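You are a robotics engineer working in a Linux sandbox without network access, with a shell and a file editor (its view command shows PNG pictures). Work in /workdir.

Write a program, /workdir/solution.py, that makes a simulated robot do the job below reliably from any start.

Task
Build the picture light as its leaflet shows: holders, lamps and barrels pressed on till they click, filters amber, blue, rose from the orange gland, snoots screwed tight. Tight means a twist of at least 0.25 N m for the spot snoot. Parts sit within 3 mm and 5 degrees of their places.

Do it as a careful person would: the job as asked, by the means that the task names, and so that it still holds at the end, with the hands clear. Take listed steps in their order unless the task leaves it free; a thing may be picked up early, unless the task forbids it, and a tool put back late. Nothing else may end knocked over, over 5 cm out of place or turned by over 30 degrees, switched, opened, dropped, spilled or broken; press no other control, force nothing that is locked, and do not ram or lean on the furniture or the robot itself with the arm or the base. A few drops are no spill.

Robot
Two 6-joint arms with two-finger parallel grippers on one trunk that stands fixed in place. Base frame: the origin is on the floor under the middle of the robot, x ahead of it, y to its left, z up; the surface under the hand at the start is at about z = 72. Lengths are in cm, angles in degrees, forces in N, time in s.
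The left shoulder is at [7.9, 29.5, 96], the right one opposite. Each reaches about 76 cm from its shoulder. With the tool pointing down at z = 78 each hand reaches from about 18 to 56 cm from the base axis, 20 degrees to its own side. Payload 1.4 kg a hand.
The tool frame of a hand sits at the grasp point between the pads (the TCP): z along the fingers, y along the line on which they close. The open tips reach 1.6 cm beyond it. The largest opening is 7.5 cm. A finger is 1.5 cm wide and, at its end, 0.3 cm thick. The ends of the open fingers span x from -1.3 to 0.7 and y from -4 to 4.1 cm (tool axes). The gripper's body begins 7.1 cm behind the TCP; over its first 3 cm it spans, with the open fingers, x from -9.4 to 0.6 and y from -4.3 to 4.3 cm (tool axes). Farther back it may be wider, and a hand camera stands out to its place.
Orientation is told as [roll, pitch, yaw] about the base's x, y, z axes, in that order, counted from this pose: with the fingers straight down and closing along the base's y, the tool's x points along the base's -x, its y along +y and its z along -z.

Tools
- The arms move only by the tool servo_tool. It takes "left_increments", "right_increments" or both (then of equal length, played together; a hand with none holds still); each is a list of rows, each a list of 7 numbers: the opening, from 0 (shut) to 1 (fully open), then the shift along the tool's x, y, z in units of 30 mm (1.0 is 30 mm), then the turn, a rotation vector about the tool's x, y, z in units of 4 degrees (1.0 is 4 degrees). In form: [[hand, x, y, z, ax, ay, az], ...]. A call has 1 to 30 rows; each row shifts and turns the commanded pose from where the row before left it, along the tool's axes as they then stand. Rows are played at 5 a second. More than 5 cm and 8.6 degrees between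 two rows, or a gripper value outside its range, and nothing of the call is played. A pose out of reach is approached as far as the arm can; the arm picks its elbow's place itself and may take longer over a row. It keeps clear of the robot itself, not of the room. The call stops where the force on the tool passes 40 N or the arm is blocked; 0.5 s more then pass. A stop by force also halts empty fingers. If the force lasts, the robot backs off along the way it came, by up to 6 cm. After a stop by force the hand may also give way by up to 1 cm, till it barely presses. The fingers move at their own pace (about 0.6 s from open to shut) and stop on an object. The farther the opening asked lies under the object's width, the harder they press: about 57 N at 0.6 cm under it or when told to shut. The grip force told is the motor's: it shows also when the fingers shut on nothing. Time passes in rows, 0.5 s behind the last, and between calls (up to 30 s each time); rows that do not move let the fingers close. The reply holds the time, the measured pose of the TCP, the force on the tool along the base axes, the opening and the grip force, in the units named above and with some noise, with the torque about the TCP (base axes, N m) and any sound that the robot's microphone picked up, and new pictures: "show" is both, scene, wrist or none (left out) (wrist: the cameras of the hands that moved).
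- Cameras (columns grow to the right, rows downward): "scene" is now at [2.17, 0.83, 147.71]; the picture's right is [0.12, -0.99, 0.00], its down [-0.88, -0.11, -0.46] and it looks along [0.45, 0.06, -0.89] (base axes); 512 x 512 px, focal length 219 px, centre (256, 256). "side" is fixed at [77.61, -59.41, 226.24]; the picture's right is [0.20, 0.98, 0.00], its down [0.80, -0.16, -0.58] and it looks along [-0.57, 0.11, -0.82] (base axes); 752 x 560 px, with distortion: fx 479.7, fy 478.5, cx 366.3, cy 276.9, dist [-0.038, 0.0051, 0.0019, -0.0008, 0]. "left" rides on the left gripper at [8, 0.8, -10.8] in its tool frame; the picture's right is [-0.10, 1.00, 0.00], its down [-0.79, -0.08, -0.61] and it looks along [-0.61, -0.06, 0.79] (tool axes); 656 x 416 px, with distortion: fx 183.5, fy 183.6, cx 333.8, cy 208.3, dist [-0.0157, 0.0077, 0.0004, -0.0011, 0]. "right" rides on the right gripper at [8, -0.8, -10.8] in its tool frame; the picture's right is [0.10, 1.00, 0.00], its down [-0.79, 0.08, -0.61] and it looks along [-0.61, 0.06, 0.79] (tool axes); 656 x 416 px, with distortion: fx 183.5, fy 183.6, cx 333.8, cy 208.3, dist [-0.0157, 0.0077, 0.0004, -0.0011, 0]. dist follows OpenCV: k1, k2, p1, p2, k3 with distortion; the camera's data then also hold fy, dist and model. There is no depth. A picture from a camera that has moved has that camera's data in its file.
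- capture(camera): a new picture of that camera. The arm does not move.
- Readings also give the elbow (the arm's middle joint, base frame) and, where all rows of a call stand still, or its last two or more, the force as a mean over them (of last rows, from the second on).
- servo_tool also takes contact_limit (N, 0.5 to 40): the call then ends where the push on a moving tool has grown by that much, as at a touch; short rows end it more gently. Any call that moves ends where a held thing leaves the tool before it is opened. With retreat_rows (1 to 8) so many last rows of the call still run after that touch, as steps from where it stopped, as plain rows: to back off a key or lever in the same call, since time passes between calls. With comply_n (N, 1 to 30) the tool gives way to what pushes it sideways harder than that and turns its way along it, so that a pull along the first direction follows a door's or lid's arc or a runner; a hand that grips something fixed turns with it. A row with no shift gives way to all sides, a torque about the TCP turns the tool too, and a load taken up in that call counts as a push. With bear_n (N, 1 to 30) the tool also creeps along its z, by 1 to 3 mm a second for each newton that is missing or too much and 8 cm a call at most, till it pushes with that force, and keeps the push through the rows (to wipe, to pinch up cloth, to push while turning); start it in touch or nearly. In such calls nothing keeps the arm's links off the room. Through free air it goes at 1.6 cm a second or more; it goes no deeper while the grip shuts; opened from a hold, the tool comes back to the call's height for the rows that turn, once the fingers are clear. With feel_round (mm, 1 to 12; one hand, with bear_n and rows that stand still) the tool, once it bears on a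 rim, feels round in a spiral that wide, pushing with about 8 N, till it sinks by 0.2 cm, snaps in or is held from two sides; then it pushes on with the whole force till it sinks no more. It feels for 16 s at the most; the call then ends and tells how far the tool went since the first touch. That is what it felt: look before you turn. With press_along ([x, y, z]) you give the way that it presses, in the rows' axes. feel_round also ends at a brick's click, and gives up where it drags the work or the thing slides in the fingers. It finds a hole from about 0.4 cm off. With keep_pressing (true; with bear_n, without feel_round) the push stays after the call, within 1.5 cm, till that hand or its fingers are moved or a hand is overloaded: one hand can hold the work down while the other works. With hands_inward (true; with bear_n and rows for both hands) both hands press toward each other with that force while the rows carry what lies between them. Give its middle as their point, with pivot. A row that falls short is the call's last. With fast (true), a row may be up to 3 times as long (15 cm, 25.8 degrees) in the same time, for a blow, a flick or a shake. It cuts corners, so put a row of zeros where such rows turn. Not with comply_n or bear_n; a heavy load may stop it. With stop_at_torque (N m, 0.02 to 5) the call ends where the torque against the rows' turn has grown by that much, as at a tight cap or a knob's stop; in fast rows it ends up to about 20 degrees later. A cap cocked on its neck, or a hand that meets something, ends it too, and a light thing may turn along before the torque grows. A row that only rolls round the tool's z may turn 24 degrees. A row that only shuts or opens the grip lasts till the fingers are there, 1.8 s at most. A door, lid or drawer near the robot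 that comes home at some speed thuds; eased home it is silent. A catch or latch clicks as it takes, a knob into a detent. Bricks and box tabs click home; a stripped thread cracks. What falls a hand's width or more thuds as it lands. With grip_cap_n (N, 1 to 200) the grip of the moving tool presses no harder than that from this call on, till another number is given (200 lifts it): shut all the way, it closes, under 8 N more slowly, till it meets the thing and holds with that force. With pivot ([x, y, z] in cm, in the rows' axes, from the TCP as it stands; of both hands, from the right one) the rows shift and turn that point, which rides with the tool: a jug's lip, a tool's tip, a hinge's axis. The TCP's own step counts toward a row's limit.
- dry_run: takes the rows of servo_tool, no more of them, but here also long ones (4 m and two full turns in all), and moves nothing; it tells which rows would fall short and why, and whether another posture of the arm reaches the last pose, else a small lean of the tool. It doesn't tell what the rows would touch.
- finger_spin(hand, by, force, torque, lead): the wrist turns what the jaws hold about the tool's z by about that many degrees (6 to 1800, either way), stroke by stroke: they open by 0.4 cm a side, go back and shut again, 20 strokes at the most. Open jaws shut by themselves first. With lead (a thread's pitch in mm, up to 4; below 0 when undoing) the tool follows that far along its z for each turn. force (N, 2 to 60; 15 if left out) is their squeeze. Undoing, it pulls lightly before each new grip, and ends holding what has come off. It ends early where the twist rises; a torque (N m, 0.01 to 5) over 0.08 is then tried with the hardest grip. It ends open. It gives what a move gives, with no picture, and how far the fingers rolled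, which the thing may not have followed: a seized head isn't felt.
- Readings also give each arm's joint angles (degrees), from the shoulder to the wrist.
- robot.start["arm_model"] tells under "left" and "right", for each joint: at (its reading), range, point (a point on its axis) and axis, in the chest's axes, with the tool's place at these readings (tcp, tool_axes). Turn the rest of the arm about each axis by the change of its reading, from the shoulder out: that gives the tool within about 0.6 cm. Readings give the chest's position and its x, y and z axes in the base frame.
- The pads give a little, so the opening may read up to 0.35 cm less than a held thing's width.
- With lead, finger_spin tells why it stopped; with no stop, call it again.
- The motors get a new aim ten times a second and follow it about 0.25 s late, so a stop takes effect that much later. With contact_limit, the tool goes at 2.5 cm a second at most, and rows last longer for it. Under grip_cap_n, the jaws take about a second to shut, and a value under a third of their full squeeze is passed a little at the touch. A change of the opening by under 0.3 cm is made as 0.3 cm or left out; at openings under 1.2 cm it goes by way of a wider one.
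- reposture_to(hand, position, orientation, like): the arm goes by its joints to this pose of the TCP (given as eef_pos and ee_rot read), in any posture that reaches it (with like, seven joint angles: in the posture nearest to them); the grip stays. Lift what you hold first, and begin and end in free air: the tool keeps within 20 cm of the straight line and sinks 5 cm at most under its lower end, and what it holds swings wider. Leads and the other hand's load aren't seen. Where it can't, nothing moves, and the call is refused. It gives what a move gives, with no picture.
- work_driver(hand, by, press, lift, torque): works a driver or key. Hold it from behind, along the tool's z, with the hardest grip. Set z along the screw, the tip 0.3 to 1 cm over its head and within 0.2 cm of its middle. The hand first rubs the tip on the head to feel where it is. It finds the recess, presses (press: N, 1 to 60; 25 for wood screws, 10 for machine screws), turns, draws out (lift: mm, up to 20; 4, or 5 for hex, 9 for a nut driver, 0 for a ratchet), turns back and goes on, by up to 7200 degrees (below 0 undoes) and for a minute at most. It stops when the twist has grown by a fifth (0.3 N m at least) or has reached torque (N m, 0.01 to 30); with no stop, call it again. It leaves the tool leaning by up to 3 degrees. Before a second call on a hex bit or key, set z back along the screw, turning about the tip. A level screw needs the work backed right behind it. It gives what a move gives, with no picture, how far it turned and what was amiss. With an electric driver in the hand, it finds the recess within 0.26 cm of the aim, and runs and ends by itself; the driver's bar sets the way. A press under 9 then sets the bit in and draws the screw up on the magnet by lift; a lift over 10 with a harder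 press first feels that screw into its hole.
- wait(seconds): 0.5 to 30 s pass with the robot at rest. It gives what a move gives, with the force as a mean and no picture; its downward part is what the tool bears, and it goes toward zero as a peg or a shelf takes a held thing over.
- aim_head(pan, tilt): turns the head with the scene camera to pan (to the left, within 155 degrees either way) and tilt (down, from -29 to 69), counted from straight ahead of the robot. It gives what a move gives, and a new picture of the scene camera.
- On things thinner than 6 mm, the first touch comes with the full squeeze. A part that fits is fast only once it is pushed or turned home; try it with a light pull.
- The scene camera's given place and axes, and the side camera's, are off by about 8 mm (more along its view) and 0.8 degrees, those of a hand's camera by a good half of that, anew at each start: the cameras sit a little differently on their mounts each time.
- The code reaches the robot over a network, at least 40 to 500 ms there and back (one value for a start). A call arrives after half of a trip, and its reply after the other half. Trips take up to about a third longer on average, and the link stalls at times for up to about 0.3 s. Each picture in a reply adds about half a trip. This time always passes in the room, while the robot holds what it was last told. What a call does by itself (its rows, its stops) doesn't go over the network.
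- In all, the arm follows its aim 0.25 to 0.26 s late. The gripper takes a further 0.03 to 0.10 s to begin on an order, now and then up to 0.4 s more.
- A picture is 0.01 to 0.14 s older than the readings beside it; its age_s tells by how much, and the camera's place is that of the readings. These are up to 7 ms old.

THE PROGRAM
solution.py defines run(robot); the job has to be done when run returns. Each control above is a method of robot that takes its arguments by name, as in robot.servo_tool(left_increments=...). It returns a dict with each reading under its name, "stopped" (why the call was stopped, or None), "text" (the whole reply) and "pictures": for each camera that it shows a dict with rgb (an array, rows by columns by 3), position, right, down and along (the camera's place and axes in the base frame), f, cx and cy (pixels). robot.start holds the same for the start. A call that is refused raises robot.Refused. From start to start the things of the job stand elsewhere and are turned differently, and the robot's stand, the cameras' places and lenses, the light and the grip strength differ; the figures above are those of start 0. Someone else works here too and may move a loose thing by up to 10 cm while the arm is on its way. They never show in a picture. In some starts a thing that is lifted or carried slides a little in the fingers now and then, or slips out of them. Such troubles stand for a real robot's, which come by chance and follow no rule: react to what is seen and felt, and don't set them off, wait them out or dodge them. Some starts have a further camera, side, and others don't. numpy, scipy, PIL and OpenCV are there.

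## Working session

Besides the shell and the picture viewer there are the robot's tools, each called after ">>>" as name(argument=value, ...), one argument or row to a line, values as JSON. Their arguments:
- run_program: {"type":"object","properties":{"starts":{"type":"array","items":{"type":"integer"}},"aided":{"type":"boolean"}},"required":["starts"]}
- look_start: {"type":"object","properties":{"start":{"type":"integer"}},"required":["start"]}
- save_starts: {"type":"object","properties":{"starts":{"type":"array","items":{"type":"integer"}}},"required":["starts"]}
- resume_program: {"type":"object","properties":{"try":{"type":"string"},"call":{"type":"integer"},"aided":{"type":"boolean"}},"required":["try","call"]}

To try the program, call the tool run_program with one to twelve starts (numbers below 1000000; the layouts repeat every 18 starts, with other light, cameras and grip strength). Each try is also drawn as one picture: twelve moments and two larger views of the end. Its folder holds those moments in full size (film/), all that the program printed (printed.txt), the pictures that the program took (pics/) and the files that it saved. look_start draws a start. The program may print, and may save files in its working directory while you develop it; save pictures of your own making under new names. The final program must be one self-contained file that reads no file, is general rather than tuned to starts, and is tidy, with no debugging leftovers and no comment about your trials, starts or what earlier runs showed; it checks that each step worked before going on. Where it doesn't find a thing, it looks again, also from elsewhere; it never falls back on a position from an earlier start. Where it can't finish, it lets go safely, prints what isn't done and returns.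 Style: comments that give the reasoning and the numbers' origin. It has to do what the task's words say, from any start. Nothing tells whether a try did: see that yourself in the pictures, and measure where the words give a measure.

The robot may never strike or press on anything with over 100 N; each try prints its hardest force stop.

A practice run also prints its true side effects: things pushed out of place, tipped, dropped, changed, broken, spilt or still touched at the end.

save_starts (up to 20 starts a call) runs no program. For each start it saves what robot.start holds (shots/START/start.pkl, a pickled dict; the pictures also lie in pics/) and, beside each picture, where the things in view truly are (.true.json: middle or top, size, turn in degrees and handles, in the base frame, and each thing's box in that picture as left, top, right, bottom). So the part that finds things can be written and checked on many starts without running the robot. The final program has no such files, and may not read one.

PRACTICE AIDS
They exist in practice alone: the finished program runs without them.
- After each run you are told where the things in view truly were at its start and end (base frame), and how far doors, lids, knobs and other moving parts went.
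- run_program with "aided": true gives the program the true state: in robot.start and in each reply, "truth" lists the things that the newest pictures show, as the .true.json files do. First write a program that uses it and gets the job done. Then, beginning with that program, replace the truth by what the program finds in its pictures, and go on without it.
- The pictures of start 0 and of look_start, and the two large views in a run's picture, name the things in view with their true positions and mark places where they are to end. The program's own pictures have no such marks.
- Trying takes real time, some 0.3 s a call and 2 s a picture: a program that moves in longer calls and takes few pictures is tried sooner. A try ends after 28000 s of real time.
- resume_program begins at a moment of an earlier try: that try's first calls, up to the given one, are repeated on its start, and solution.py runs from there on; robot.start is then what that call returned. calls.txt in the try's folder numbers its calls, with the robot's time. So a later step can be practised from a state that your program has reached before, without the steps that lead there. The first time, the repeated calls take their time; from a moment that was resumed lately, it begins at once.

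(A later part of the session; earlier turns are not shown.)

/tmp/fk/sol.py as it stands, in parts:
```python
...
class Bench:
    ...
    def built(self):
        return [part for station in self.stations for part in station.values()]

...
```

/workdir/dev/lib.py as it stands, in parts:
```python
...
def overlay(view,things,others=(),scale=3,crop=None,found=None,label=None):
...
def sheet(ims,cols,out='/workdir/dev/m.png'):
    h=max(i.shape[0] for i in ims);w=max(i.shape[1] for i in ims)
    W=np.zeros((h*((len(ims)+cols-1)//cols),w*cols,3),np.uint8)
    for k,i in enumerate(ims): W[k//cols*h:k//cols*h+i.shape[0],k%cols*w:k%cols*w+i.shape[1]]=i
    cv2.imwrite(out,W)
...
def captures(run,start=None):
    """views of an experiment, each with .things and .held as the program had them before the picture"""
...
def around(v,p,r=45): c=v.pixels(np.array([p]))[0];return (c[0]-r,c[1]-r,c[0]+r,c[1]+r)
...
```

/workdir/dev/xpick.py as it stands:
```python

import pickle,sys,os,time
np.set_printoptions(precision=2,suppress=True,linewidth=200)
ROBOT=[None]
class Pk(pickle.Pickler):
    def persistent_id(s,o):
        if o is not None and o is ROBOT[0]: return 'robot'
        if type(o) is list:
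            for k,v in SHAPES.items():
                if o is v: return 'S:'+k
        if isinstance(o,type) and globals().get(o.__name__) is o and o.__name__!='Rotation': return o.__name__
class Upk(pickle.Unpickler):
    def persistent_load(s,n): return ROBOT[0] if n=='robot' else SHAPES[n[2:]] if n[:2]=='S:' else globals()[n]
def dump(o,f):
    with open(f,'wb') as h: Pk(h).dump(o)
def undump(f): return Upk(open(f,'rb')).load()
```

```bash
cd /workdir; cat dev/lib.py; ls runs/043_start73; ls runs/043_start73/pics | head -5; ls runs/043_start73/pics | wc -l
```

```text
import glob,os,sys,pickle
_d='/workdir/dev/src'
for _f in sorted(glob.glob(_d+'/*.py')): exec(compile(open(_f).read(),_f,'exec'))
exec(open('/workdir/dev/xpick.py').read())
note=lambda *a:None
def overlay(view,things,others=(),scale=3,crop=None,found=None,label=None):
    im=cv2.resize(view.rgb[...,::-1],None,fx=scale,fy=scale,interpolation=cv2.INTER_CUBIC)
    def dot(p,c):
        for x,y in (p+.5)*scale-.5: cv2.circle(im,(int(round(x*4)),int(round(y*4))),3,c,-1,cv2.LINE_8,2)
    for t in things:
        oth=[o for o in list(things)+list(others) if o is not t]
        if t.kind=='hand':
            for s in t.solids:
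                for a,b in s.edge_ends: dot(np.clip(view.pixels(apply(t.frame,np.linspace(a,b,25))),-9,999),(255,255,0))
            continue
        p,n,c=Edges.expected(view,t,oth,3.0)
        dot(view.pixels(apply(t.frame,p)),(0,255,0))
    for e in found or []: dot(e.targets,(0,0,255))
    if crop is not None:
        x0,y0,x1,y1=[int(c) for c in crop];P=300*scale
        im=cv2.copyMakeBorder(im,P,P,P,P,0)[P+y0*scale:P+y1*scale,P+x0*scale:P+x1*scale].copy()
    cv2.putText(im,str(getattr(view,'i','')) if label is None else label,(3,12),0,.45,(0,255,255))
    return im
def sheet(ims,cols,out='/workdir/dev/m.png'):
    h=max(i.shape[0] for i in ims);w=max(i.shape[1] for i in ims)
    W=np.zeros((h*((len(ims)+cols-1)//cols),w*cols,3),np.uint8)
    for k,i in enumerate(ims): W[k//cols*h:k//cols*h+i.shape[0],k%cols*w:k%cols*w+i.shape[1]]=i
    cv2.imwrite(out,W)
def load(run,tags=None):
    log=pickle.load(open(run+'/log.pkl','rb'))
    arms={s:ArmModel(s,log[0]['rep']) for s in('left','right')};V=[];last=None
    for i,e in enumerate(log):
        if 'left_eef_pos' in e['rep']: last=e
        if (tags is None or e.get('tag') in tags):
            for side,c in e['rep'].get('pictures',{}).items():
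                if side in arms:
                    v=View(arms[side],c,State(side,arms[side].given_base,last['rep'],last['aim'].get(side)));v.i=i;v.last=last;v.entry=e;V.append(v)
    return log,arms,V
def loadcal(run,tags=('cal','survey')):
    log,arms,V=load(run,tags);C=Calibration([arms['left'],arms['right']]);f=run+'/cal2.pkl'
    if not os.path.exists(f):
        x=pickle.load(open(run+'/cal.pkl','rb'))
        if len(x)==30:
            W=load(run,('cal','survey'))[2]
            for v in W: v.arm=arms[v.arm.side]
            C.begin([v for v in W if v.entry['tag']=='cal']);[v.place() for v in W];print(C.refine(W,(7,5,4,3,2,2,1.5),[C.bar,C.board]));x=C.numbers
        pickle.dump(x,open(f,'wb'))
    C.numbers=pickle.load(open(f,'rb'));C.cameras([],C.numbers);C.bar.frame,C.board.frame=flat_pose(C.numbers[36:39]),flat_pose(C.numbers[39:])
    for v in V:v.place()
    return log,C,V
def captures(run,start=None):
    """views of an experiment, each with .things and .held as the program had them before the picture"""
    run='/workdir/runs/'+run;log=pickle.load(open(run+'/log.pkl','rb'));st=pickle.load(open('/workdir/runs/'+start+'/log.pkl','rb'))[0]['rep'] if start else log[0]['rep'];V=[];last=None
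    for i,e in enumerate(log):
        if 'left_eef_pos' in e['rep']: last=e
        if 'state' in e:
            side=e['kw']['camera'];S=e['state'];a=ArmModel(side,st);a.adopt(S['errors'][side]);a.base=S['base'][side]
            v=View(a,e['rep']['pictures'][side],State(side,a.given_base,last['rep'],last['aim'].get(side)));v.i=i;v.entry=e;v.things=[Thing(k,f) for k,f in S["things"] if k in SHAPES];v.held=a.held=None
            if side in S['held']: k,g=S['held'][side];v.held=a.held=Thing(k,v.tool@g);v.held.grip=g
            v.built=v.things[2:2+S['nbuilt']];V.append(v)
    return V
def around(v,p,r=45): c=v.pixels(np.array([p]))[0];return (c[0]-r,c[1]-r,c[0]+r,c[1]+r)
NAMES={'lamp holder':'holder','spot lamp':'lamp','spot barrel':'barrel','spot snoot':'snoot','rose filter':'rose','blue filter':'blue','amber filter':'amber'}
cal.pkl
calls.txt
film
film.png
found.ck
log.pkl
n1.ck
n10.ck
n11.ck
n2.ck
n3.ck
n4.ck
n5.ck
n6.ck
n7.ck
n8.ck
n9.ck
out.txt
pics
printed.txt
solution.py
000_left.json
000_left.png
000_right.json
000_right.png
000_scene.json
520
```

```bash
cd /workdir; cat dev/src/30_view.py dev/src/32_fit.py; sed -n 1,40p dev/src/20_solids.py
```

```text
# ---------------------------------------------------------------------------
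# Pictures, and fitting a model's edges to them
# ---------------------------------------------------------------------------

# Usual colours of the paints, as tones. Only the direction of the change from one to another is
# used, so the light does not matter. Paints that mirror or vary are left out.
COLOURS = np.full((17, 3), np.nan)
for _paint, _colour in {
        HAND: (45, 45, 48), WOOD: (165, 135, 88), RACK: (130, 82, 50), TABLE: (95, 103, 112),
        BLACK: (35, 35, 37), WHITE: (215, 215, 213), GREY: (160, 156, 150), HOLE: (85, 80, 72),
        LED: (200, 180, 80), GLAND: (190, 70, 25), AMBER: (225, 130, 35), BLUE: (40, 100, 190),
        ROSE: (230, 100, 160), DULL: (110, 110, 110), MAT: (45, 70, 105)}.items():
    COLOURS[_paint] = np.log(np.add(_colour, 15))


class View:
    """One picture of a hand camera, with the readings that tell where it was taken."""

    def __init__(self, arm, picture, state):
        self.arm, self.state, self.rgb = arm, state, picture["rgb"]
        self.focal = np.array([picture["f"], picture.get("fy", picture["f"])])
        self.centre = np.array([picture["cx"], picture["cy"]]) - 0.4  # told from the first pixel's corner
        self.lens = np.array(picture.get("dist", np.zeros(5)), float)
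        self.size = np.array(self.rgb.shape[1::-1])
        self.place()

    def place(self, camera=None):
        self.camera = self.arm.true_pose(self.state) @ self.arm.mount if camera is None else camera
        self.tool = self.camera @ inverse(self.arm.mount)
        self.hand = Thing("hand", self.tool, hand_solids(self.state.width))

    @property
    def eye(self):
        return self.camera[:3, 3]

    @property
    def tones(self):
        """The colours' logarithms, in which differences are alike in light and shade."""
        return np.log(cv2.GaussianBlur(self.rgb.astype(np.float32), (0, 0), 1.0) + 15)

    @cached_property
    def slopes(self):
        """How the tones change along the columns and the rows."""
        return np.stack(np.gradient(self.tones, axis=(1, 0)), 2)

    def bent(self, flat):
        k1, k2, p1, p2, k3 = self.lens
        x, y = flat[..., 0], flat[..., 1]
        r2 = np.minimum(x * x + y * y, 6.0)  # the picture's corners are at 4.7
        radial = 1 + r2 * (k1 + r2 * (k2 + r2 * k3))
        return np.stack([x * radial + 2 * p1 * x * y + p2 * (r2 + 2 * x * x),
                         y * radial + p1 * (r2 + 2 * y * y) + 2 * p2 * x * y], -1)

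    def pixels(self, points, camera=None):
        camera = self.camera if camera is None else camera
        local = (points - camera[:3, 3]) @ camera[:3, :3]
        return self.bent(local[..., :2] / np.maximum(local[..., 2:], 1e-3)) * self.focal + self.centre

    def rays(self, pixels):
        wanted = (pixels - self.centre) / self.focal
        flat = wanted.copy()
        for _ in range(5):
            flat += 0.9 * (wanted - self.bent(flat))
        return unit(np.concatenate([flat, np.ones(flat.shape[:-1] + (1,))], -1)) @ self.camera[:3, :3].T

    def inside(self, pixels, border=0):
        return np.all((pixels >= border) & (pixels <= self.size - 1 - border), -1)

    def sample(self, pixels):
        spots = pixels.reshape(len(pixels), -1, 2).astype(np.float32)
        values = cv2.remap(self.rgb.astype(np.float32), spots, None, cv2.INTER_CUBIC,
                           borderMode=cv2.BORDER_REPLICATE)
        return values.reshape(pixels.shape[:-1] + (3,))


class Edges:
    """The model edges of a thing that show in a view, and where the picture has them."""

    def __init__(self, view, thing, others, reach, spacing=3.0):
        self.view = view
        self.points, self.normals, self.change = self.expected(view, thing, others, spacing)
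        self.shown = len(self.points)
        self.targets, self.peaks = np.zeros((0, 2)), np.zeros(0)
        if self.shown:
            self.search(view.pixels(apply(thing.frame, self.points)), reach)

    @staticmethod
    def expected(view, thing, others, spacing):
        own_eye = (view.eye - thing.frame[:3, 3]) @ thing.frame[:3, :3]
        ends = np.concatenate([solid.edges(own_eye) for solid in thing.solids])
        along = ends[:, 1] - ends[:, 0]
        distance = np.linalg.norm(ends.mean(1) - own_eye, axis=1)
        counts = np.linalg.norm(along, axis=1) / distance * view.focal[0] / spacing
        counts = np.clip(np.round(counts), 1, 60).astype(int)
        edge = np.repeat(np.arange(len(ends)), counts)
        share = (np.arange(len(edge)) - np.repeat(np.cumsum(counts) - counts, counts) + 0.5) / counts[edge]
        points = ends[edge, 0] + share[:, None] * along[edge]
        placed = apply(thing.frame, points)
        pixels = view.pixels(placed)
        tangent = view.pixels(apply(thing.frame, points + 0.02 * unit(along[edge]))) - pixels
        keep = view.inside(pixels, 4)
        points, placed, pixels = points[keep], placed[keep], pixels[keep]
        normals = unit(tangent[keep][:, ::-1] * [1, -1])
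        # An edge counts if it is the nearest thing on its ray, with one paint on either
        # side of it for some pixels, so that no neighbouring edge draws it aside.
        steps = np.array([-1.8, -0.3, 0.3, 1.8])
        rays = view.rays((pixels + steps[:, None, None] * normals).reshape(-1, 2))
        things = [thing, view.hand, *(other for other in others if other is not thing)]
        depth, paint, owner = (a.reshape(4, -1) for a in cast(view.eye, rays, things))
        nearest = np.minimum(depth[1], depth[2])
        keep = ((np.abs(nearest - np.linalg.norm(placed - view.eye, axis=1)) < 0.015 * nearest + 0.1)
                & (paint[1] != paint[2]) & (paint[0] == paint[1]) & (paint[2] == paint[3])
                & ~(paint == HAND).any(0) & (owner[1:3] == 0).any(0))
        return points[keep], normals[keep], (COLOURS[paint[2]] - COLOURS[paint[1]])[keep]

    def search(self, pixels, reach):
        steps = np.arange(-reach - 1, reach + 1.1, 0.5)
        across = steps[:, None, None] * self.normals[:, None, None]
        sideways = np.array([-1, 0, 1])[:, None] * (self.normals[:, ::-1] * [1, -1])[:, None, None]
        profile = self.view.sample(pixels[:, None, None] + across + sideways).mean(2)
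        slope = profile[:, 2:] - profile[:, :-2]
        known = np.isfinite(self.change[:, :1])
        strength = np.where(known, np.sum(slope * unit(np.nan_to_num(self.change))[:, None], -1),
                            np.linalg.norm(slope, axis=-1))
        left, middle, right = strength[:, :-2], strength[:, 1:-1], strength[:, 2:]
        peaks = np.where((middle >= left) & (middle > right), middle, 0)
        best = np.argmax(peaks * np.exp(-0.5 * (steps[2:-2] / reach)**2), 1)
        left, middle, right, peak = (a[np.arange(len(best)), best] for a in (left, middle, right, peaks))
        offset = steps[2:-2][best] + 0.25 * (right - left) / np.maximum(2 * middle - left - right, 1e-6)
        found = peak > 9  # grey levels a pixel; the grain stays under this
        self.points, self.normals, self.peaks = self.points[found], self.normals[found], peak[found]
        self.targets = pixels[found] + offset[found, None] * self.normals

    def misses(self, frame, camera=None):
        """How many pixels the edges of the thing at this pose lie off those found."""
        return np.sum((self.view.pixels(apply(frame, self.points), camera) - self.targets) * self.normals, -1)


def robust_step(misses, start, spread, scale, prior=None):
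    """Improve the numbers in `start` so that misses(numbers), in pixels, gets small.

    Misses over `scale` count less and less. The numbers are drawn to `prior` (else to
    where they begin) within `spread`.
    """
    numbers = np.array(start, float)
    prior = numbers.copy() if prior is None else prior
    now = misses(numbers)
    slopes = np.stack([misses(numbers + step) - now for step in 1e-3 * np.eye(len(numbers))], 1) / 1e-3
    step = np.zeros(len(numbers))
    for _ in range(6):
        # An edge point is good to 0.3 px, but neighbours err together: count it as 1 px.
        weights = 1 / (1 + ((now + slopes @ step) / scale)**2)**2
        weights *= min(1.0, 1.0 / scale)**2
        step = -np.linalg.solve((slopes.T * weights) @ slopes + np.diag(1 / spread**2),
                                (slopes.T * weights) @ now + (numbers - prior) / spread**2)
    return numbers + step



def edge_match(views, thing, others, shifts, apart=False):
    """How well the pictures bear out the thing's edges (up to 1), for each of these shifts of it.

    With `apart`, each picture counts at the shift that suits it best.
    """
    total, count = np.zeros(len(shifts)), 20  # a few edges alone prove nothing
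    for view in views:
        points, normals, change = Edges.expected(view, thing, others, 4)
        points = apply(thing.frame, points)
        anchors = thing.middle[None] if thing.kind in KINDS else points  # a small thing shifts as a whole in the picture
        pixels = np.round(view.pixels(points) + view.pixels(anchors + shifts[:, None]) - view.pixels(anchors)).astype(int)
        columns, rows = np.moveaxis(np.clip(pixels, 0, view.size - 1), -1, 0)
        slopes, known = view.slopes[rows, columns], np.isfinite(change[:, 0])
        strength = np.einsum("spdc,pdc->sp", slopes, np.float32(normals[..., None] * unit(np.nan_to_num(change))[:, None]))
        # A mirror's outline may or may not show, and in any colour; but it must run the right way.
        across, along = (np.linalg.norm(np.einsum("spdc,pd->spc", slopes[:, ~known], np.float32(way[~known])), axis=-1)
                         for way in (normals, normals[:, ::-1] * [1, -1]))
        strength[:, ~known] = across - 0.5 * along
        weights = np.where(known, 1, 0.4)
        matches = np.tanh(strength / 0.12) @ weights
        total += matches.max() if apart else matches
        count += weights.sum()
    return total / count


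def fit_things(views, things, others, spread, reaches, pivot=None):
    """Move the things together onto their edges in the views. Returns the share of edges that fit.

    They shift and turn within the spread (cm and degrees) along the axes of the pivot, which
    unless it is given lies at the first thing's middle and has the base's axes.
    """
    pivot = pose(things[0].middle) if pivot is None else pivot
    places, step = [inverse(pivot) @ thing.frame for thing in things], np.zeros(6)
    for reach in reaches:
        edges = [(Edges(view, thing, [*things, *others], reach, 2), place)
                 for view in views for thing, place in zip(things, places)]

        def misses(numbers):
            moved = pivot @ nudged(pose(), numbers)
            return np.concatenate([own.misses(moved @ place) for own, place in edges])

        step = robust_step(misses, step, np.array(spread), max(reach / 2.5, 0.7), np.zeros(6))
        for thing, place in zip(things, places):
            thing.frame = pivot @ nudged(pose(), step) @ place
    return np.sum(np.abs(misses(step)) < 1) / max(sum(own.shown for own, _ in edges), 1)


def fit_camera(view, things, others, reaches=(4, 3, 2, 1.5), spread=(0.2, 0.2, 0.2, 0.25, 0.25, 0.25)):
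    """Correct the view's camera by the edges of things that are known. Returns their shares that fit."""
    first, step = view.camera, np.zeros(6)
    for reach in reaches:
        edges = [Edges(view, thing, [*things, *others], reach, 4) for thing in things]

        def by_thing(numbers):
            return [own.misses(thing.frame, nudged(first, numbers)) for own, thing in zip(edges, things)]

        step = robust_step(lambda numbers: np.concatenate(by_thing(numbers)), step, np.array(spread),
                           max(reach / 2.5, 0.7), np.zeros(6))
        view.place(nudged(first, step))
    # Where little of a thing is in the picture, nothing speaks against it.
    return np.array([(np.sum(np.abs(misses) < 1) + 10) / (own.shown + 10) for misses, own in zip(by_thing(step), edges)])

# ---------------------------------------------------------------------------
# Solid models: they say what a camera should see and what a hand would hit
# ---------------------------------------------------------------------------

(UNKNOWN, HAND, WOOD, RACK, TABLE, BLACK, WHITE, GREY, METAL, HOLE, LED, GLAND,
 AMBER, BLUE, ROSE, DULL, MAT) = range(17)


class Solid:
    """A convex solid round the given corners, less any convex holes."""

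    def __init__(self, corners, side, top=None, holes=()):
        self.corners, self.holes = np.asarray(corners, float), list(holes)
        hull = ConvexHull(self.corners)
        _, first, face = np.unique(hull.equations.round(5) + 0.0, axis=0,
                                   return_index=True, return_inverse=True)
        self.normals, self.offsets = hull.equations[first, :3], hull.equations[first, 3]
        self.paints = np.where(self.normals[:, 2] > 0.999, side if top is None else top, side)
        self.side = side
        ends, faces = [], []
        for i, neighbours in enumerate(hull.neighbors):
            for j in neighbours[(neighbours > i) & (face[neighbours] != face[i])]:
                ends.append(np.intersect1d(hull.simplices[i], hull.simplices[j]))
                faces.append((face[i], face[j]))
        self.edge_ends, self.edge_faces = self.corners[np.array(ends)], np.array(faces)
        low, high = self.corners.min(0), self.corners.max(0)
        self.rims = [np.clip(hole.edge_ends[np.all(beyond, 1)], low, high) for hole in self.holes
                     for beyond in (hole.edge_ends[:, :, 2] > high[2], hole.edge_ends[:, :, 2] < low[2])]
        self.middle = (low + high) / 2
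        self.radius = np.linalg.norm(self.corners - self.middle, axis=1).max()

    def crossing(self, eye, rays):
        """Where rays from the eye enter and leave the solid, and the face they enter by."""
        slope = rays @ self.normals.T
        reach = -(self.normals @ eye + self.offsets) / np.where(np.abs(slope) < 1e-9, 1e-9, slope)
        entering = np.where(slope < -1e-9, reach, -np.inf)
        return entering.max(1), np.where(slope >= -1e-9, reach, np.inf).min(1), entering.argmax(1)

    def hit(self, eye, rays):
```

```bash
cd /workdir; cat > dev/rose1.py <<'E'
from lib import *
ims=[]
for run,calls in (('043_start73',(631,635,639,649,652,655)),('043_start75',(565,569,575,593,604,607)),('043_start73',(587,591,595,603,606,609))):
    V=captures(run)
    for c in calls:
        v=min(V,key=lambda v:abs(v.i-c))
        t=v.held or v.built[-1]
        im=overlay(v,[],scale=3,crop=around(v,t.middle,45))
        ims.append(im)
sheet(ims,6)
E
cd dev; OMP_NUM_THREADS=1 python3 rose1.py
```

```text
(no output)
```

View /workdir/dev/m.png

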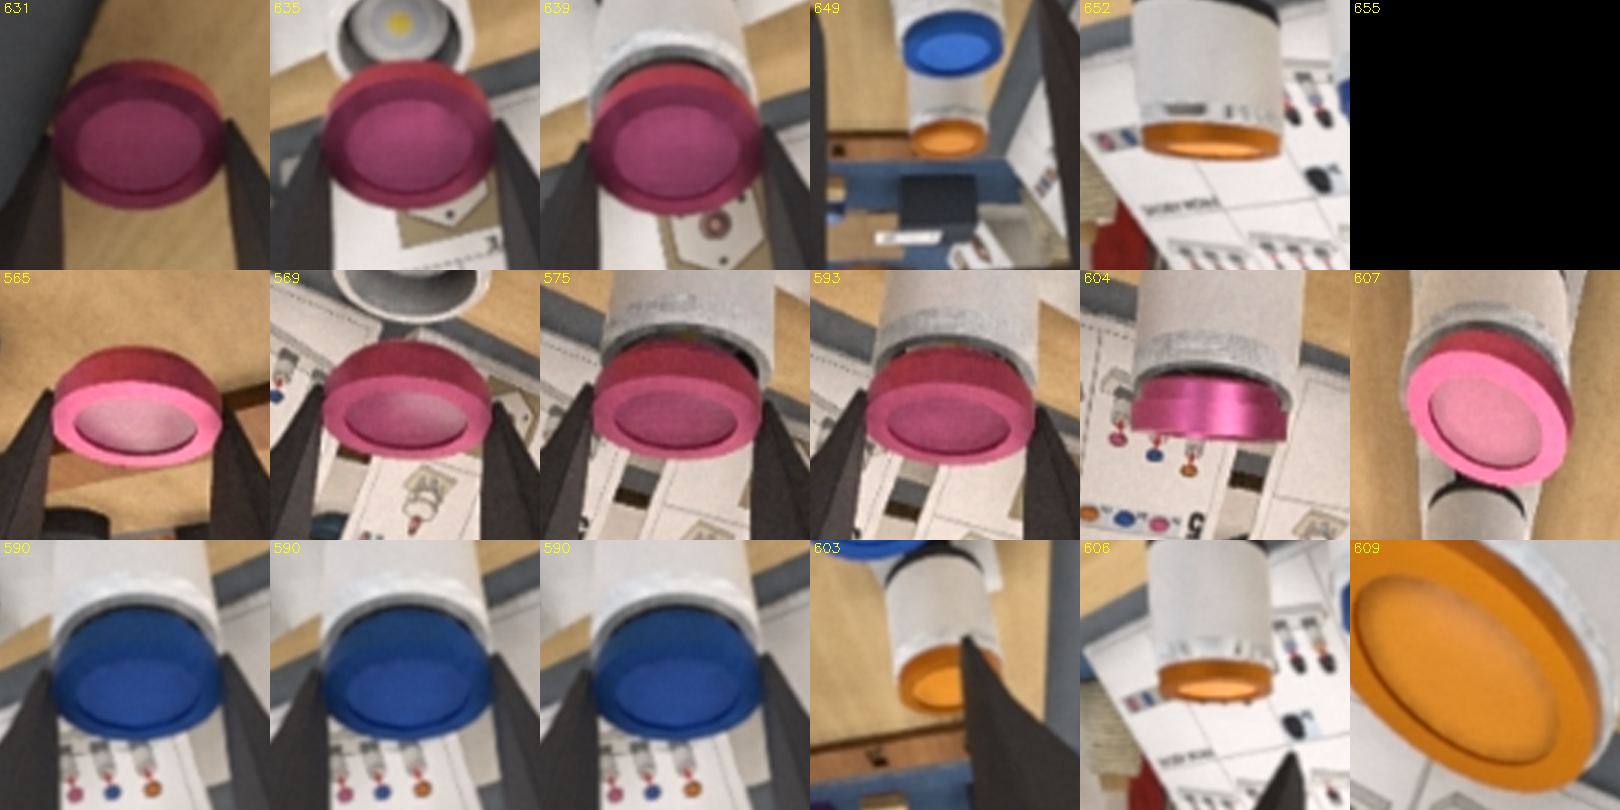

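```bash
cd /workdir; grep -n "plug \|MOUNT lamp\|TROUBLE the lamp does\|CHECKPOINT n[456]" runs/043_start*/out.txt | cut -c10-130 | awk -F/ '{print $1, $2}' | sed 's/out.txt:[0-9]*://'
```

```text
start72 [225 501s] plug 0.35 8.2 [37.43 -0.02 90.66] 18.0
start72 [225 501s] MOUNT lamp 1 cost 0.1 spin 0
start72 [246 547s] CHECKPOINT n4 call 246
start72 [260 579s] plug 0.4 167.4 [37.53  0.27 90.3 ] 18.0
start72 [260 579s] MOUNT lamp 0 cost 0.2 spin 180
start72 [280 622s] CHECKPOINT n5 call 280
start72 [385 865s] plug 0.46 104.3 [37.84 -0.23 90.28] 17.0
start72 [385 865s] MOUNT lamp 2 cost 0.3 spin 0
start72 [406 913s] CHECKPOINT n6 call 406
start73 [194 339s] plug 0.29 33.7 [37.79  0.28 90.38] 17.0
start73 [194 339s] MOUNT lamp 1 cost 0.6 spin 180
start73 [213 373s] CHECKPOINT n4 call 213
start73 [227 403s] plug 0.42 40.1 [37.79  0.3  90.54] 15.0
start73 [227 403s] MOUNT lamp 0 cost 0.1 spin 180
start73 [243 434s] CHECKPOINT n5 call 243
start73 [301 545s] plug 0.36 50.6 [37.57  0.34 89.83] 16.0
start73 [301 545s] MOUNT lamp 2 cost 0.9 spin 180
start73 [320 578s] CHECKPOINT n6 call 320
start74 [246 547s] plug 0.28 52.8 [37.59  0.05 90.76] 15.0
start74 [246 547s] MOUNT lamp 1 cost 0.6 spin 180
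start74 [264 585s] CHECKPOINT n4 call 264
start74 [279 617s] plug 0.43 60.4 [37.58  0.38 89.97] 17.0
start74 [279 617s] MOUNT lamp 0 cost 0.3 spin 180
start74 [302 662s] CHECKPOINT n5 call 302
start74 [328 736s] plug 0.18 117.8 [37.66 -0.31 89.72] 16.0
start74 [328 736s] MOUNT lamp 2 cost 2.9 spin 180
start74 [378 826s] CHECKPOINT n6 call 378
start75 [268 608s] plug 0.17 21.1 [37.74 -0.02 90.37] 15.0
start75 [268 608s] MOUNT lamp 2 cost 0.8 spin 0
start75 [287 644s] CHECKPOINT n4 call 287
start75 [302 672s] plug 0.42 2.6 [37.68  0.17 89.88] 16.0
start75 [302 672s] MOUNT lamp 0 cost 1.7 spin 180
start75 [325 714s] CHECKPOINT n5 call 325
start75 [355 775s] plug 0.39 15.6 [37.55  0.39 89.81] 17.0
start75 [355 775s] MOUNT lamp 1 cost 0.9 spin 180
start75 [382 822s] CHECKPOINT n6 call 382
start76 [312 557s] plug 0.53 146.4 [37.57  0.09 90.49] 16.0
start76 [312 557s] MOUNT lamp 0 cost 0.3 spin 180
start76 [332 594s] CHECKPOINT n4 call 332
start76 [390 703s] plug 0.42 135.0 [37.74  0.17 90.28] 17.0
start76 [390 703s] MOUNT lamp 1 cost 1.8 spin 0
start76 [408 736s] CHECKPOINT n5 call 408
start76 [524 930s] plug 0.51 174.0 [37.35 -0.04 89.85] 17.0
start76 [524 930s] MOUNT lamp 2 cost 1.5 spin 0
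start76 [550 976s] CHECKPOINT n6 call 550
start77 [196 417s] plug 0.64 78.5 [37.9   0.41 90.12] 18.0
start77 [196 417s] MOUNT lamp 0 cost 0.2 spin 180
start77 [216 461s] CHECKPOINT n4 call 216
start77 [231 499s] plug 0.23 26.1 [38.03  0.12 90.32] 17.0
start77 [231 499s] MOUNT lamp 1 cost 1.9 spin 180
start77 [249 539s] CHECKPOINT n5 call 249
start77 [266 582s] plug 0.42 95.2 [37.52 -0.34 90.01] 15.0
start77 [266 582s] MOUNT lamp 2 cost 1.1 spin 180
start77 [305 666s] CHECKPOINT n6 call 305
start78 [347 690s] plug 0.44 15.8 [37.85 -0.11 90.58] 19.0
start78 [445 862s] TROUBLE the lamp does not find its socket
start78 [451 876s] plug 0.43 -0.4 [37.94 -0.09 90.47] 19.0
start78 [451 876s] MOUNT lamp 2 cost 1.1 spin 0
start78 [481 932s] CHECKPOINT n4 call 481
start78 [529 1024s] plug 0.48 26.3 [37.78  0.23 89.98] 20.0
start78 [529 1024s] MOUNT lamp 0 cost 1.5 spin 180
start78 [556 1074s] CHECKPOINT n5 call 556
start78 [586 1138s] plug 0.44 125.9 [37.84  0.33 90.32] 20.0
start78 [680 1306s] TROUBLE the lamp does not find its socket
start78 [686 1321s] plug 0.6 176.5 [37.99  0.58 90.21] 20.0
start78 [788 1496s] TROUBLE the lamp does not find its socket
start78 [814 1556s] plug 0.63 -0.4 [37.26  0.44 90.52] 19.0
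start79 [280 511s] plug 0.34 123.8 [37.61  0.24 90.15] 18.0
start79 [280 511s] MOUNT lamp 1 cost 0.7 spin 180
start79 [314 569s] CHECKPOINT n4 call 314
start79 [327 593s] plug 0.62 88.1 [37.7   0.44 89.96] 18.0
start79 [327 593s] MOUNT lamp 0 cost 0.2 spin 180
start79 [346 629s] CHECKPOINT n5 call 346
start79 [362 659s] plug 0.44 116.8 [37.55 -0.12 90.46] 16.0
start79 [362 659s] MOUNT lamp 2 cost 1.1 spin 180
start79 [390 707s] CHECKPOINT n6 call 390
start80 [222 465s] plug 0.19 87.0 [37.95  0.2  90.4 ] 17.0
start80 [222 465s] MOUNT lamp 1 cost 0.1 spin 180
start80 [257 536s] CHECKPOINT n4 call 257
start80 [271 568s] plug 0.57 10.2 [37.83  0.03 90.6 ] 17.0
start80 [271 568s] MOUNT lamp 0 cost 0.3 spin 0
start80 [293 616s] CHECKPOINT n5 call 293
start81 [465 944s] plug 0.41 162.2 [38.05 -0.09 90.19] 17.0
start81 [465 944s] MOUNT lamp 0 cost 1.3 spin 180
start81 [483 984s] CHECKPOINT n4 call 483
start81 [499 1027s] plug 0.57 161.7 [37.8  -0.24 90.55] 17.0
start81 [499 1027s] MOUNT lamp 2 cost 1.4 spin 180
start81 [543 1114s] CHECKPOINT n5 call 543
start81 [572 1164s] plug 0.36 16.2 [37.86  0.21 90.88] 17.0
start81 [666 1345s] TROUBLE the lamp does not find its socket
start81 [672 1359s] plug 0.59 176.9 [37.81  0.17 90.62] 17.0
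start81 [776 1568s] TROUBLE the lamp does not find its socket
start81 [799 1617s] plug 0.53 177.8 [37.57  0.16 89.88] 17.0
start81 [904 1820s] TROUBLE the lamp does not find its socket
start82 [315 652s] plug 0.48 101.5 [38.07  0.11 90.35] 15.0
start82 [315 652s] MOUNT lamp 0 cost 0.2 spin 180
start82 [337 695s] CHECKPOINT n4 call 337
start82 [447 924s] plug 0.37 80.4 [37.67  0.24 90.07] 17.0
start82 [447 924s] MOUNT lamp 1 cost 0.4 spin 0
start82 [471 972s] CHECKPOINT n5 call 471
start82 [533 1104s] plug 0.52 1.4 [37.58  0.   89.66] 17.0
start82 [634 1292s] TROUBLE the lamp does not find its socket
start82 [640 1307s] plug 0.43 0.3 [37.72  0.13 90.77] 17.0
start82 [756 1522s] TROUBLE the lamp does not find its socket
start82 [770 1562s] plug 0.54 -1.2 [37.83 -0.19 90.15] 18.0
start82 [861 1724s] TROUBLE the lamp does not find its socket
start82 [868 1742s] plug 0.49 0.3 [38.12  0.11 90.28] 17.0
start82 [868 1742s] MOUNT lamp 2 cost 3.5 spin 180
start82 [932 1857s] CHECKPOINT n6 call 932
start83 [272 523s] plug 0.46 44.1 [37.66 -0.19 90.26] 17.0
start83 [272 523s] MOUNT lamp 2 cost 0.3 spin 180
start83 [290 563s] CHECKPOINT n4 call 290
start83 [306 600s] plug 0.25 69.7 [37.71  0.01 90.67] 17.0
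start83 [306 600s] MOUNT lamp 1 cost 0.3 spin 180
start83 [334 657s] CHECKPOINT n5 call 334
start83 [348 686s] plug 0.4 120.0 [37.73  0.14 90.12] 18.0
start83 [348 686s] MOUNT lamp 0 cost 0.1 spin 180
start83 [367 726s] CHECKPOINT n6 call 367
```

```bash
cd /workdir; cat dev/src/80_survey.py dev/src/82_find.py
```

```text
# ---------------------------------------------------------------------------
# The first look at the bench
# ---------------------------------------------------------------------------

# Place, lean and yaw of the left hand (mirrored for the right). Together they show all
# that lies in reach, and they bend each joint differently, which tells the offsets apart.
FIRST_LOOKS = [(30, 30, 92, 0, 10), (40, 28, 93, 15, -55), (33, 16, 90, -5, -80), (30, 8, 93, 5, -15), (41, 4, 91, 25, 25)]

# Places on the board (to the hand's side, ahead) with lean and yaw; the last two are for the boxes to the right.
OVERVIEW = [(5, -7, 0, 20), (5, 12, 15, 20), (22, 12, 15, 0), (22, -7, 0, -20), (40, -7, 0, 0), (40, 14, 15, 0),
            (52, 12, 10, -20), (52, -6, 0, -30)]


def calibrate(bench):
    """Find the bar and the board, and the arms' errors. Returns the pictures taken."""
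    for arm in bench.arms:
        arm.forget_aim()
    # Till more is known, keep 10 cm over the table and off whatever stands to the far left.
    bench.around = [Thing("unseen", pose(), [block(200, 200, 60, 82, UNKNOWN), block(200, 40, 60, 102, UNKNOWN, at=(0, 66))])]
    views = []
    for further in (0, 6, -4):
        for arm in bench.arms:
            for x, y, z, lean, yaw in FIRST_LOOKS:
                tool = leaning(arm, np.array([x + further, y * arm.outward, z]), lean + 2 * further, yaw * arm.outward)
                try:
                    bench.travel(arm, backward(arm.base, tool))
                    views.append(arm.view())
                except Trouble:
                    continue
        if bench.calibration.begin(views):
            return views
    raise Trouble("the bar was not found")


def overview(bench, aslant=0):
    """Pictures down on the whole board and its ends, one by one."""
    for arm in bench.arms[::-1]:
        for aside, ahead, lean, yaw in OVERVIEW[:6 if arm.side == "left" else 8]:
            target = apply(bench.board.frame, np.array([[-aside * arm.outward, ahead, 0]]))[0]
            view = bench.look_at(arm, target, 27, lean, yaw * arm.outward + aslant)
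            if view:
                yield view


def survey(bench, views):
    """Add an overview to the pictures, and improve the calibration by it."""
    bench.around = [*surroundings(bench.board), *(unseen_leaflet(bench.board, place) for place in LEAFLETS),
                    Thing("unseen", bench.board.frame, [block(130, 40, 0, 8.5, UNKNOWN)])]
    for view in overview(bench):
        views.append(view)
        bench.calibration.refine(views, (5, 3, 2), [bench.bar, bench.board])
    bench.calibration.refine(views, (2, 1.5), [bench.bar, bench.board])
    bench.around = [*surroundings(bench.board), *(find_leaflet(bench, views, place) for place in LEAFLETS)]

# ---------------------------------------------------------------------------
# Finding the parts, however they lie
# ---------------------------------------------------------------------------

# Where, within some 3 cm, the things next to the board's right end stand in its frame.
NEIGHBOURS = {"feeder": (59, 13, 0), "stamp": (54.5, -2.5, 0), "pastels": (54.5, -13.5, 0)}
# A true part's edges match by 0.55 to 0.9. A wrong guess's stay under 0.5, or under 0.6 where
# another part lies.
FOUND, SURE = 0.53, 0.62


def floor_under(bench, points):
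    """The height of the table, the board or a rack at these places."""
    eye = np.array([40, 0, 5000.0])
    rays = unit(points.reshape(-1, 3) - eye)
    return (eye[2] + cast(eye, rays, [bench.table, bench.board])[0] * rays[:, 2]).reshape(points.shape[:-1])


def best_views(views, point, count):
    """The views that show this point best: near, and clear of the picture's border and the hand."""
    def shows(view):
        corners = point + 3 * np.array([X, -X, Y, -Y, Z])
        return (view.inside(view.pixels(corners), 4).all()
                and np.isinf(cast(view.eye, unit(corners - view.eye), [view.hand])[0]).mean() > 0.7)

    return list(islice(filter(shows, sorted(views, key=lambda view: np.linalg.norm(view.eye - point))), count))


def best_guesses(views, guesses, others, shifts):
    """Each guessed thing at the shift that suits it best, with its score; the best first."""
    scored = []
    for guess in guesses:
        scores = edge_match(views, guess, others, shifts)
        scored.append((scores.max(), guess.at(shifted(guess.frame, shifts[scores.argmax()]))))
    return sorted(scored, key=lambda pair: -pair[0])


def find_neighbours(bench, views):
    for kind, place in NEIGHBOURS.items():
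        guesses = [Thing(kind, bench.board.frame @ pose(place, turn(2, yaw))) for yaw in range(-9, 10, 3)]
        near, others = best_views(views, guesses[0].middle, 4), [Thing("desk", bench.board.frame), *bench.scene()]
        score, thing = best_guesses(near, guesses, others, lattice(4, 0.2))[0]
        note("neighbour", kind, round(score, 2), (inverse(bench.board.frame) @ thing.frame)[:2, 3])
        bench.neighbours.append(thing if score > 0.3 else guesses[3])


def find_leaflet(bench, views, place):
    """The room that must be left to the leaflet that stands about here."""
    board, others = bench.board.frame, [Thing("desk", bench.board.frame), *bench.scene()]
    guesses = [Thing("leaflet", board @ place @ pose(rotation=turn(2, yaw))) for yaw in range(-6, 7)]
    shifts = np.array([[along, back, 0] for along in np.arange(-3, 3.1, 0.5) for back in np.arange(-5, 5.1, 0.15)])
    score, leaflet = best_guesses(best_views(views, (board @ place)[:3, 3], 4), guesses, others, shifts @ board[:3, :3].T)[0]
    note("leaflet", round(score, 2), (inverse(board) @ leaflet.frame)[:2, 3])
    return Thing("leaflet", leaflet.frame, LEAFLET_ROOM) if score > FOUND else unseen_leaflet(bench.board, place)


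def find_gland(bench, views):
    """The slots' numbers, counted from the orange gland."""
    scores = []
    for yaw in (0, 180):
        gland = Thing("gland", bench.bar.frame @ pose(rotation=turn(2, yaw)))
        scores.append(edge_match(best_views(views, gland.middle, 8), gland, bench.scene(), lattice(0.3, 0.1)).max())
    note("gland", np.round(scores, 2))
    if max(scores) < min(scores) + 0.2:
        raise Trouble("the orange gland does not show")
    return [0, 1, 2] if scores[0] > scores[1] else [2, 1, 0]


def novelty(view, things):
    """For every other pixel: 1 where something hides the floor, 0 where not, nan where none is expected."""
    tones = view.tones[::2, ::2]
    pixels = 2.0 * np.stack(np.meshgrid(*map(np.arange, tones.shape[1::-1])), -1).reshape(-1, 2)
    paints = cast(view.eye, view.rays(pixels), [*things, view.hand])[1].reshape(tones.shape[:2])
    result = np.full(paints.shape, np.nan, np.float32)
    for paint, likes in {WOOD: [WOOD], RACK: [RACK], TABLE: [TABLE, MAT], MAT: [TABLE, MAT]}.items():
        usual = [np.median(tones[paints == like], 0) for like in likes if np.sum(paints == like) > 100]
        if usual:
            change = tones[paints == paint] - np.array(usual)[:, None]
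            light = change.mean(-1)
            # Shadows may halve the light, but they keep the hue.
            hue = np.linalg.norm(change - light[..., None], axis=-1)
            result[paints == paint] = np.clip(np.max([hue / 0.1, light / 0.2, -light / 0.35], 0).min(0) - 1, 0, 1)
    return result


def candidates(bench, views, near=None):
    """Places where the floor is hidden from all sides by something unknown, the clearest first."""
    local = np.stack(np.meshgrid(np.arange(-47, 57, 0.5), np.arange(-24, 25, 0.5), [0], indexing="ij"), -1)[:, :, 0]
    ground = apply(bench.board.frame, local)
    ground[..., 2] = floor_under(bench, ground)
    points = np.concatenate([ground + height * Z for height in (0.8, 1.8, 3, 4.2)])
    votes, weights = np.zeros((2, *points.shape[:2]))
    things = [Thing("desk", bench.board.frame), *bench.scene(bench.table)]
    for view in views:
        pixels = view.pixels(points)
        values = cv2.remap(novelty(view, things), (pixels / 2).astype(np.float32), None, cv2.INTER_LINEAR)
        weight = (view.inside(pixels, 2) & np.isfinite(values)) * (30 / np.linalg.norm(points - view.eye, axis=-1))**2
        votes, weights = votes + weight * np.nan_to_num(values), weights + weight
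    shares = np.max([cv2.GaussianBlur(layer, (0, 0), 1.8) for layer in np.split(votes / (weights + 0.2), 4)], 0)
    # A part is a blob of a few cm, where the table's edge is a line and clutter a field.
    shares -= 0.7 * np.maximum(*(cv2.morphologyEx(shares, cv2.MORPH_OPEN, np.ones(size)) for size in ((25, 1), (1, 25))))
    shares *= clearance((ground + 1.5 * Z)[..., None, :], bench.scene(bench.table, bench.board)) > 1
    shares *= near is None or np.linalg.norm(ground[..., :2] - near[:2], axis=-1) < 15
    places = []
    while shares.max() > 0.17:
        cell = np.unravel_index(shares.argmax(), shares.shape)
        places.append(ground[cell])
        shares = shares * (np.linalg.norm(ground - ground[cell], axis=-1) > 3.5)
    return places


def attitudes(kind, toppled):
    """The poses in which a part may lie over the origin: standing, or also toppled or half off the board."""
    rests = [(tilt, roll) for tilt, roll, _ in RESTS[kind]] + {"holder": [], "lamp": [(45, 90), (90, 90), (97, 0)]}.get(kind, [(20, 0)])
    poses = []
    for tilt, roll in rests if toppled else rests[:1]:
        step = 360 if tilt % 180 == 0 and kind != "holder" else 45 if tilt == 20 else 15
        for direction in np.arange(0, 180 if tilt % 180 == 0 else 360, step):
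            poses.append(pose(rotation=turn(2, direction)) @ resting(kind, tilt, roll))
    return poses


def borne(bench, part, shifts):
    """Those of the shifts at which the part could rest. A lying lamp shows so faintly that it needs this check."""
    if part.kind != "lamp" or abs(part.frame[2, 2]) > 0.9:
        return shifts
    corners = apply(part.frame, part.corners)
    ends = np.array([min(corners[end], key=lambda corner: corner[2]) for end in (part.corners[:, 2] < 0.9, part.corners[:, 2] > 3)])
    points = ends[:, None] + shifts
    return shifts[np.all(np.abs(points[..., 2] - floor_under(bench, points)) < 0.5, 0)]


def laid_flat(bench, part):
    """The part's pose in the nearest of its ways to rest on a level floor."""
    axis, middle = part.frame[:3, 2], part.middle
    miss = min((tilt - angle_between(axis, Z) for tilt, _, _ in RESTS[part.kind]), key=abs)
    frame = pose(middle, from_vector(miss * unit(np.cross(Z, axis)))) @ pose(-middle) @ part.frame
    corners = apply(frame, part.corners)
    floors = floor_under(bench, corners[corners[:, 2] < corners[:, 2].min() + 0.3])
    return shifted(frame, (np.percentile(floors, 70) - corners[:, 2].min()) * Z)


def tipped(bench, part, frame):
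    """The part's pose when it stands with one side on a step of the floor and the other below it."""
    points = outline(part.solids, 0.25)
    for _ in range(3):
        middle, corners = part.at(frame).middle, apply(frame, points)
        floors, levers = floor_under(bench, corners), corners[:, :2] - middle[:2]
        # The lowest place for its weight, put a little to the low side, with no corner under the floor.
        downhill = -unit((floors - floors.mean()) @ levers)
        rise, *slopes = linprog([1, *(0.8 * downhill)], -np.c_[np.ones(len(levers)), levers], corners[:, 2] - floors,
                                bounds=[(None, None), (-0.3, 0.3), (-0.3, 0.3)]).x
        frame = pose(middle + rise * Z, from_vector(np.degrees([slopes[1], -slopes[0], 0]))) @ pose(-middle) @ frame
    return frame


def settle(bench, views, part, others):
    """Fit the part to the views, by preference in a pose that the floor explains. Returns its score."""
    fit_things(views, [part], others, (0.5, 0.5, 0.3, 6, 6, 8), (4, 3, 2, 1.5))
    guesses = [part.at(laid_flat(bench, part))]
    standing = abs(guesses[0].frame[2, 2]) > 0.9
    if standing and part.kind not in KEYED:
        frame = tipped(bench, part, guesses[0].frame)
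        guesses += [part.at(frame)] * int(abs(frame[2, 2]) < 0.99)
    sharp = [fit_things(views, [guess], others, LYING[:2] + (0.1,) + LYING[3:], (4, 3, 2, 1.5)) for guess in guesses]
    if part.solids in FACE_DOWN and sharp[0] < 0.7:
        return 0  # a highlight is as bright and round, but blurred
    # A picture may be off by 2 mm. An outline tells little of a standing part's tilt.
    bonus = 0.12 if standing else 0.04
    guesses = [part, *(guess for guess in guesses if np.linalg.norm(guess.middle - part.middle) < 1)]
    scores = np.array([edge_match(views, guess, others, lattice(0.2, 0.1), apart=True)[0] for guess in guesses])
    scores[1:] += bonus
    part.frame = guesses[scores.argmax()].frame
    return scores.max() - bonus * (scores.argmax() > 0)


def identify(bench, views, place, toppled, hints=()):
    """The missing part that fits best near this place, and how well."""
    views, others = best_views(views, place + 2 * Z, 6), [Thing("desk", bench.board.frame), *bench.scene()]
    shifts = lattice(2.7 if toppled else 2, 0.225)
    guesses = [as_seen(kind, shifted(attitude, [*place[:2], floor]), FAR_SHAPES)
               for floor in np.unique(floor_under(bench, place + shifts).round(1))
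               for kind in sorted(set(bench.missing)) for attitude in attitudes(kind, toppled)]
    searches = [(guess, borne(bench, guess, shifts)) for guess in guesses]
    best = sorted((best_guesses(views[:3], [guess], others, own)[0] for guess, own in searches if len(own)),
                  key=lambda fit: -fit[0])[:6 if toppled else 2]
    parts = [*hints, *(part for score, part in best if score > 0.3)]
    fits = [(settle(bench, views, part, others), part) for part in parts if len(views) > 1]
    return max((fit for fit in fits if clearance(fit[1].middle[None], bench.scene(bench.board)) > 0.8),
               key=lambda fit: fit[0], default=(0, None))


def thread_on_top(views, barrel, others):
    """By how much the barrel's top end shows its thread, a darker band 7 mm wide, more than its bottom does."""
    outwards = turn(2, np.arange(0, 360, 10)) @ X
    # The bands' middles, each followed by plain wall next to it.
    rings = apply(barrel.frame, 2.5 * outwards + np.array([4.55, 3.8, 0.4, 1.15])[:, None, None] * Z)
    bands = [[], []]
    for view in views:
        rays, pixels = rings - view.eye, view.pixels(rings)
        hidden = cast(view.eye, unit(rays.reshape(-1, 3)), [view.hand, *others])[0].reshape(4, -1) < np.linalg.norm(rays, axis=-1)
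        shown = (np.sum(unit(rays) * (outwards @ barrel.frame[:3, :3].T), -1) < -0.45) & view.inside(pixels, 2) & ~hidden
        tones = np.log(view.sample(pixels).mean(-1).clip(0) + 15)
        for band, k in zip(bands, (0, 2)):
            band.extend((tones[k + 1] - tones[k])[shown[k] & shown[k + 1]])
    top, bottom = (np.median([0, 0, 0, *band]) for band in bands)
    return top - bottom


def add_loose(bench, views, part):
    """Note a part as found. A barrel's outline is the same either way up; one that stands is taken to stand right."""
    part = Thing(part.kind, part.frame)
    if part.kind == "barrel":
        lying = abs(part.frame[2, 2]) < 0.7
        if (thread_on_top(best_views(views, part.middle, 6), part, bench.scene()) if lying else part.frame[2, 2]) < 0:
            part.frame = part.frame @ pose(4.95 * Z, turn(0, 180))
    bench.loose.append(part)


def fitted(bench, views):
    views = list(filter(None, views))
    for view in views:
        fit_camera(view, [bench.bar, bench.board], bench.scene())
    return views


def views_of(bench, place, distance, lean=0):
    """Pictures of the place from three sides, by the nearer free hand."""
    arm = min(bench.arms, key=lambda arm: np.linalg.norm(place - arm.base[:3, 3]) + 100 * bool(arm.held))
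    out = heading(place - arm.base[:3, 3])
    return fitted(bench, (bench.look_at(arm, place, distance, lean + more, out + yaw) for more, yaw in ((0, -70), (25, 0), (0, 70))))


def find_parts(bench, views, near=None, least_score=FOUND):
    """Add to the loose parts those of the missing ones that these views lead to."""
    for place in candidates(bench, views, near):
        score, part = identify(bench, views, place, False)
        if score > SURE and angle_between(part.frame[:3, 2], Z) < 2:
            add_loose(bench, views, part)
    # What does not plainly stand upright is looked at from close by.
    places, looked = candidates(bench, views, near)[:48] if bench.missing else [], []
    for first in range(0, len(places), 6):
        guesses = [identify(bench, views, place, True) for place in places[first:first + 6]]
        for score, guess in sorted(guesses, key=lambda fit: -fit[0]):
            if score < least_score - 0.08 or not bench.missing or clearance(guess.middle[None], bench.loose + looked) < 0.8:
                continue
            place = np.r_[guess.middle[:2], floor_under(bench, guess.middle)]
            hints = [guess.at(guess.frame)] * (guess.kind in bench.missing)
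            more = views_of(bench, guess.middle, 19) + views
            close, part = identify(bench, more, place, True, hints)
            note("lying?", place, round(score, 2), guess.kind, round(close, 2), part and (part.kind, int(angle_between(part.frame[:3, 2], Z))))
            looked.append(guess)
            if close > least_score:
                add_loose(bench, more, part)


def on_socket(bench, views, kind, slot):
    """A part of this kind as it would lie on or in its socket, and how well the views show it there."""
    guesses = [Thing(kind, shifted(seat_of(bench, kind, slot), share * KINDS[kind].entry * Z)) for share in (0, 0.5, 1)]
    part = best_guesses(views, guesses, bench.scene(), lattice(1, 0.1))[0][1]
    fit_things(views, [part], bench.scene(), (0.3, 0.3, 0.3, 3, 3, 3), (3, 2, 1.5))
    return edge_match(views, part, bench.scene(), lattice(0.1, 0.1), apart=True)[0], part


def find_bar_again(bench):
    """Look for a bar that has been moved by up to 10 cm."""
    views, before = views_of(bench, bench.bar.middle, 30), bench.bar.frame
    score = find_bar(bench, views, 10.5) if views else 0
    note("bar again", round(score, 2), bench.bar.frame[:2, 3] - before[:2, 3])
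    if score < 0.35:
        bench.bar.frame = before
        stand_up(bench)
        raise Trouble("the bar was not found again")
    bench.bar_lost = False


def find_again(bench, kind, slots, failures):
    """Look for a missing part: first round its last known place, then everywhere.

    After each failure it looks from another side, and goes by a fainter likeness.
    """
    count, near, least_score = bench.missing.count(kind), bench.last_place, FOUND - 0.025 * min(failures, 4)
    if near is not None:
        views = views_of(bench, np.r_[near[:2], BOARD_TOP + 3], 27)
        for slot in slots:
            score, part = on_socket(bench, views, kind, slot)
            note("on socket?", slot, round(score, 2))
            if score > SURE and kind in bench.missing:
                bench.loose.append(part)
        find_parts(bench, views, near, least_score)
    if bench.missing.count(kind) == count:
        if failures:  # it may have been taken for another toppled part
            bench.loose = [part for part in bench.loose if part.frame[2, 2] > 0.9]
        find_parts(bench, fitted(bench, overview(bench, (0, 40, -40)[failures % 3])), None, least_score)
```

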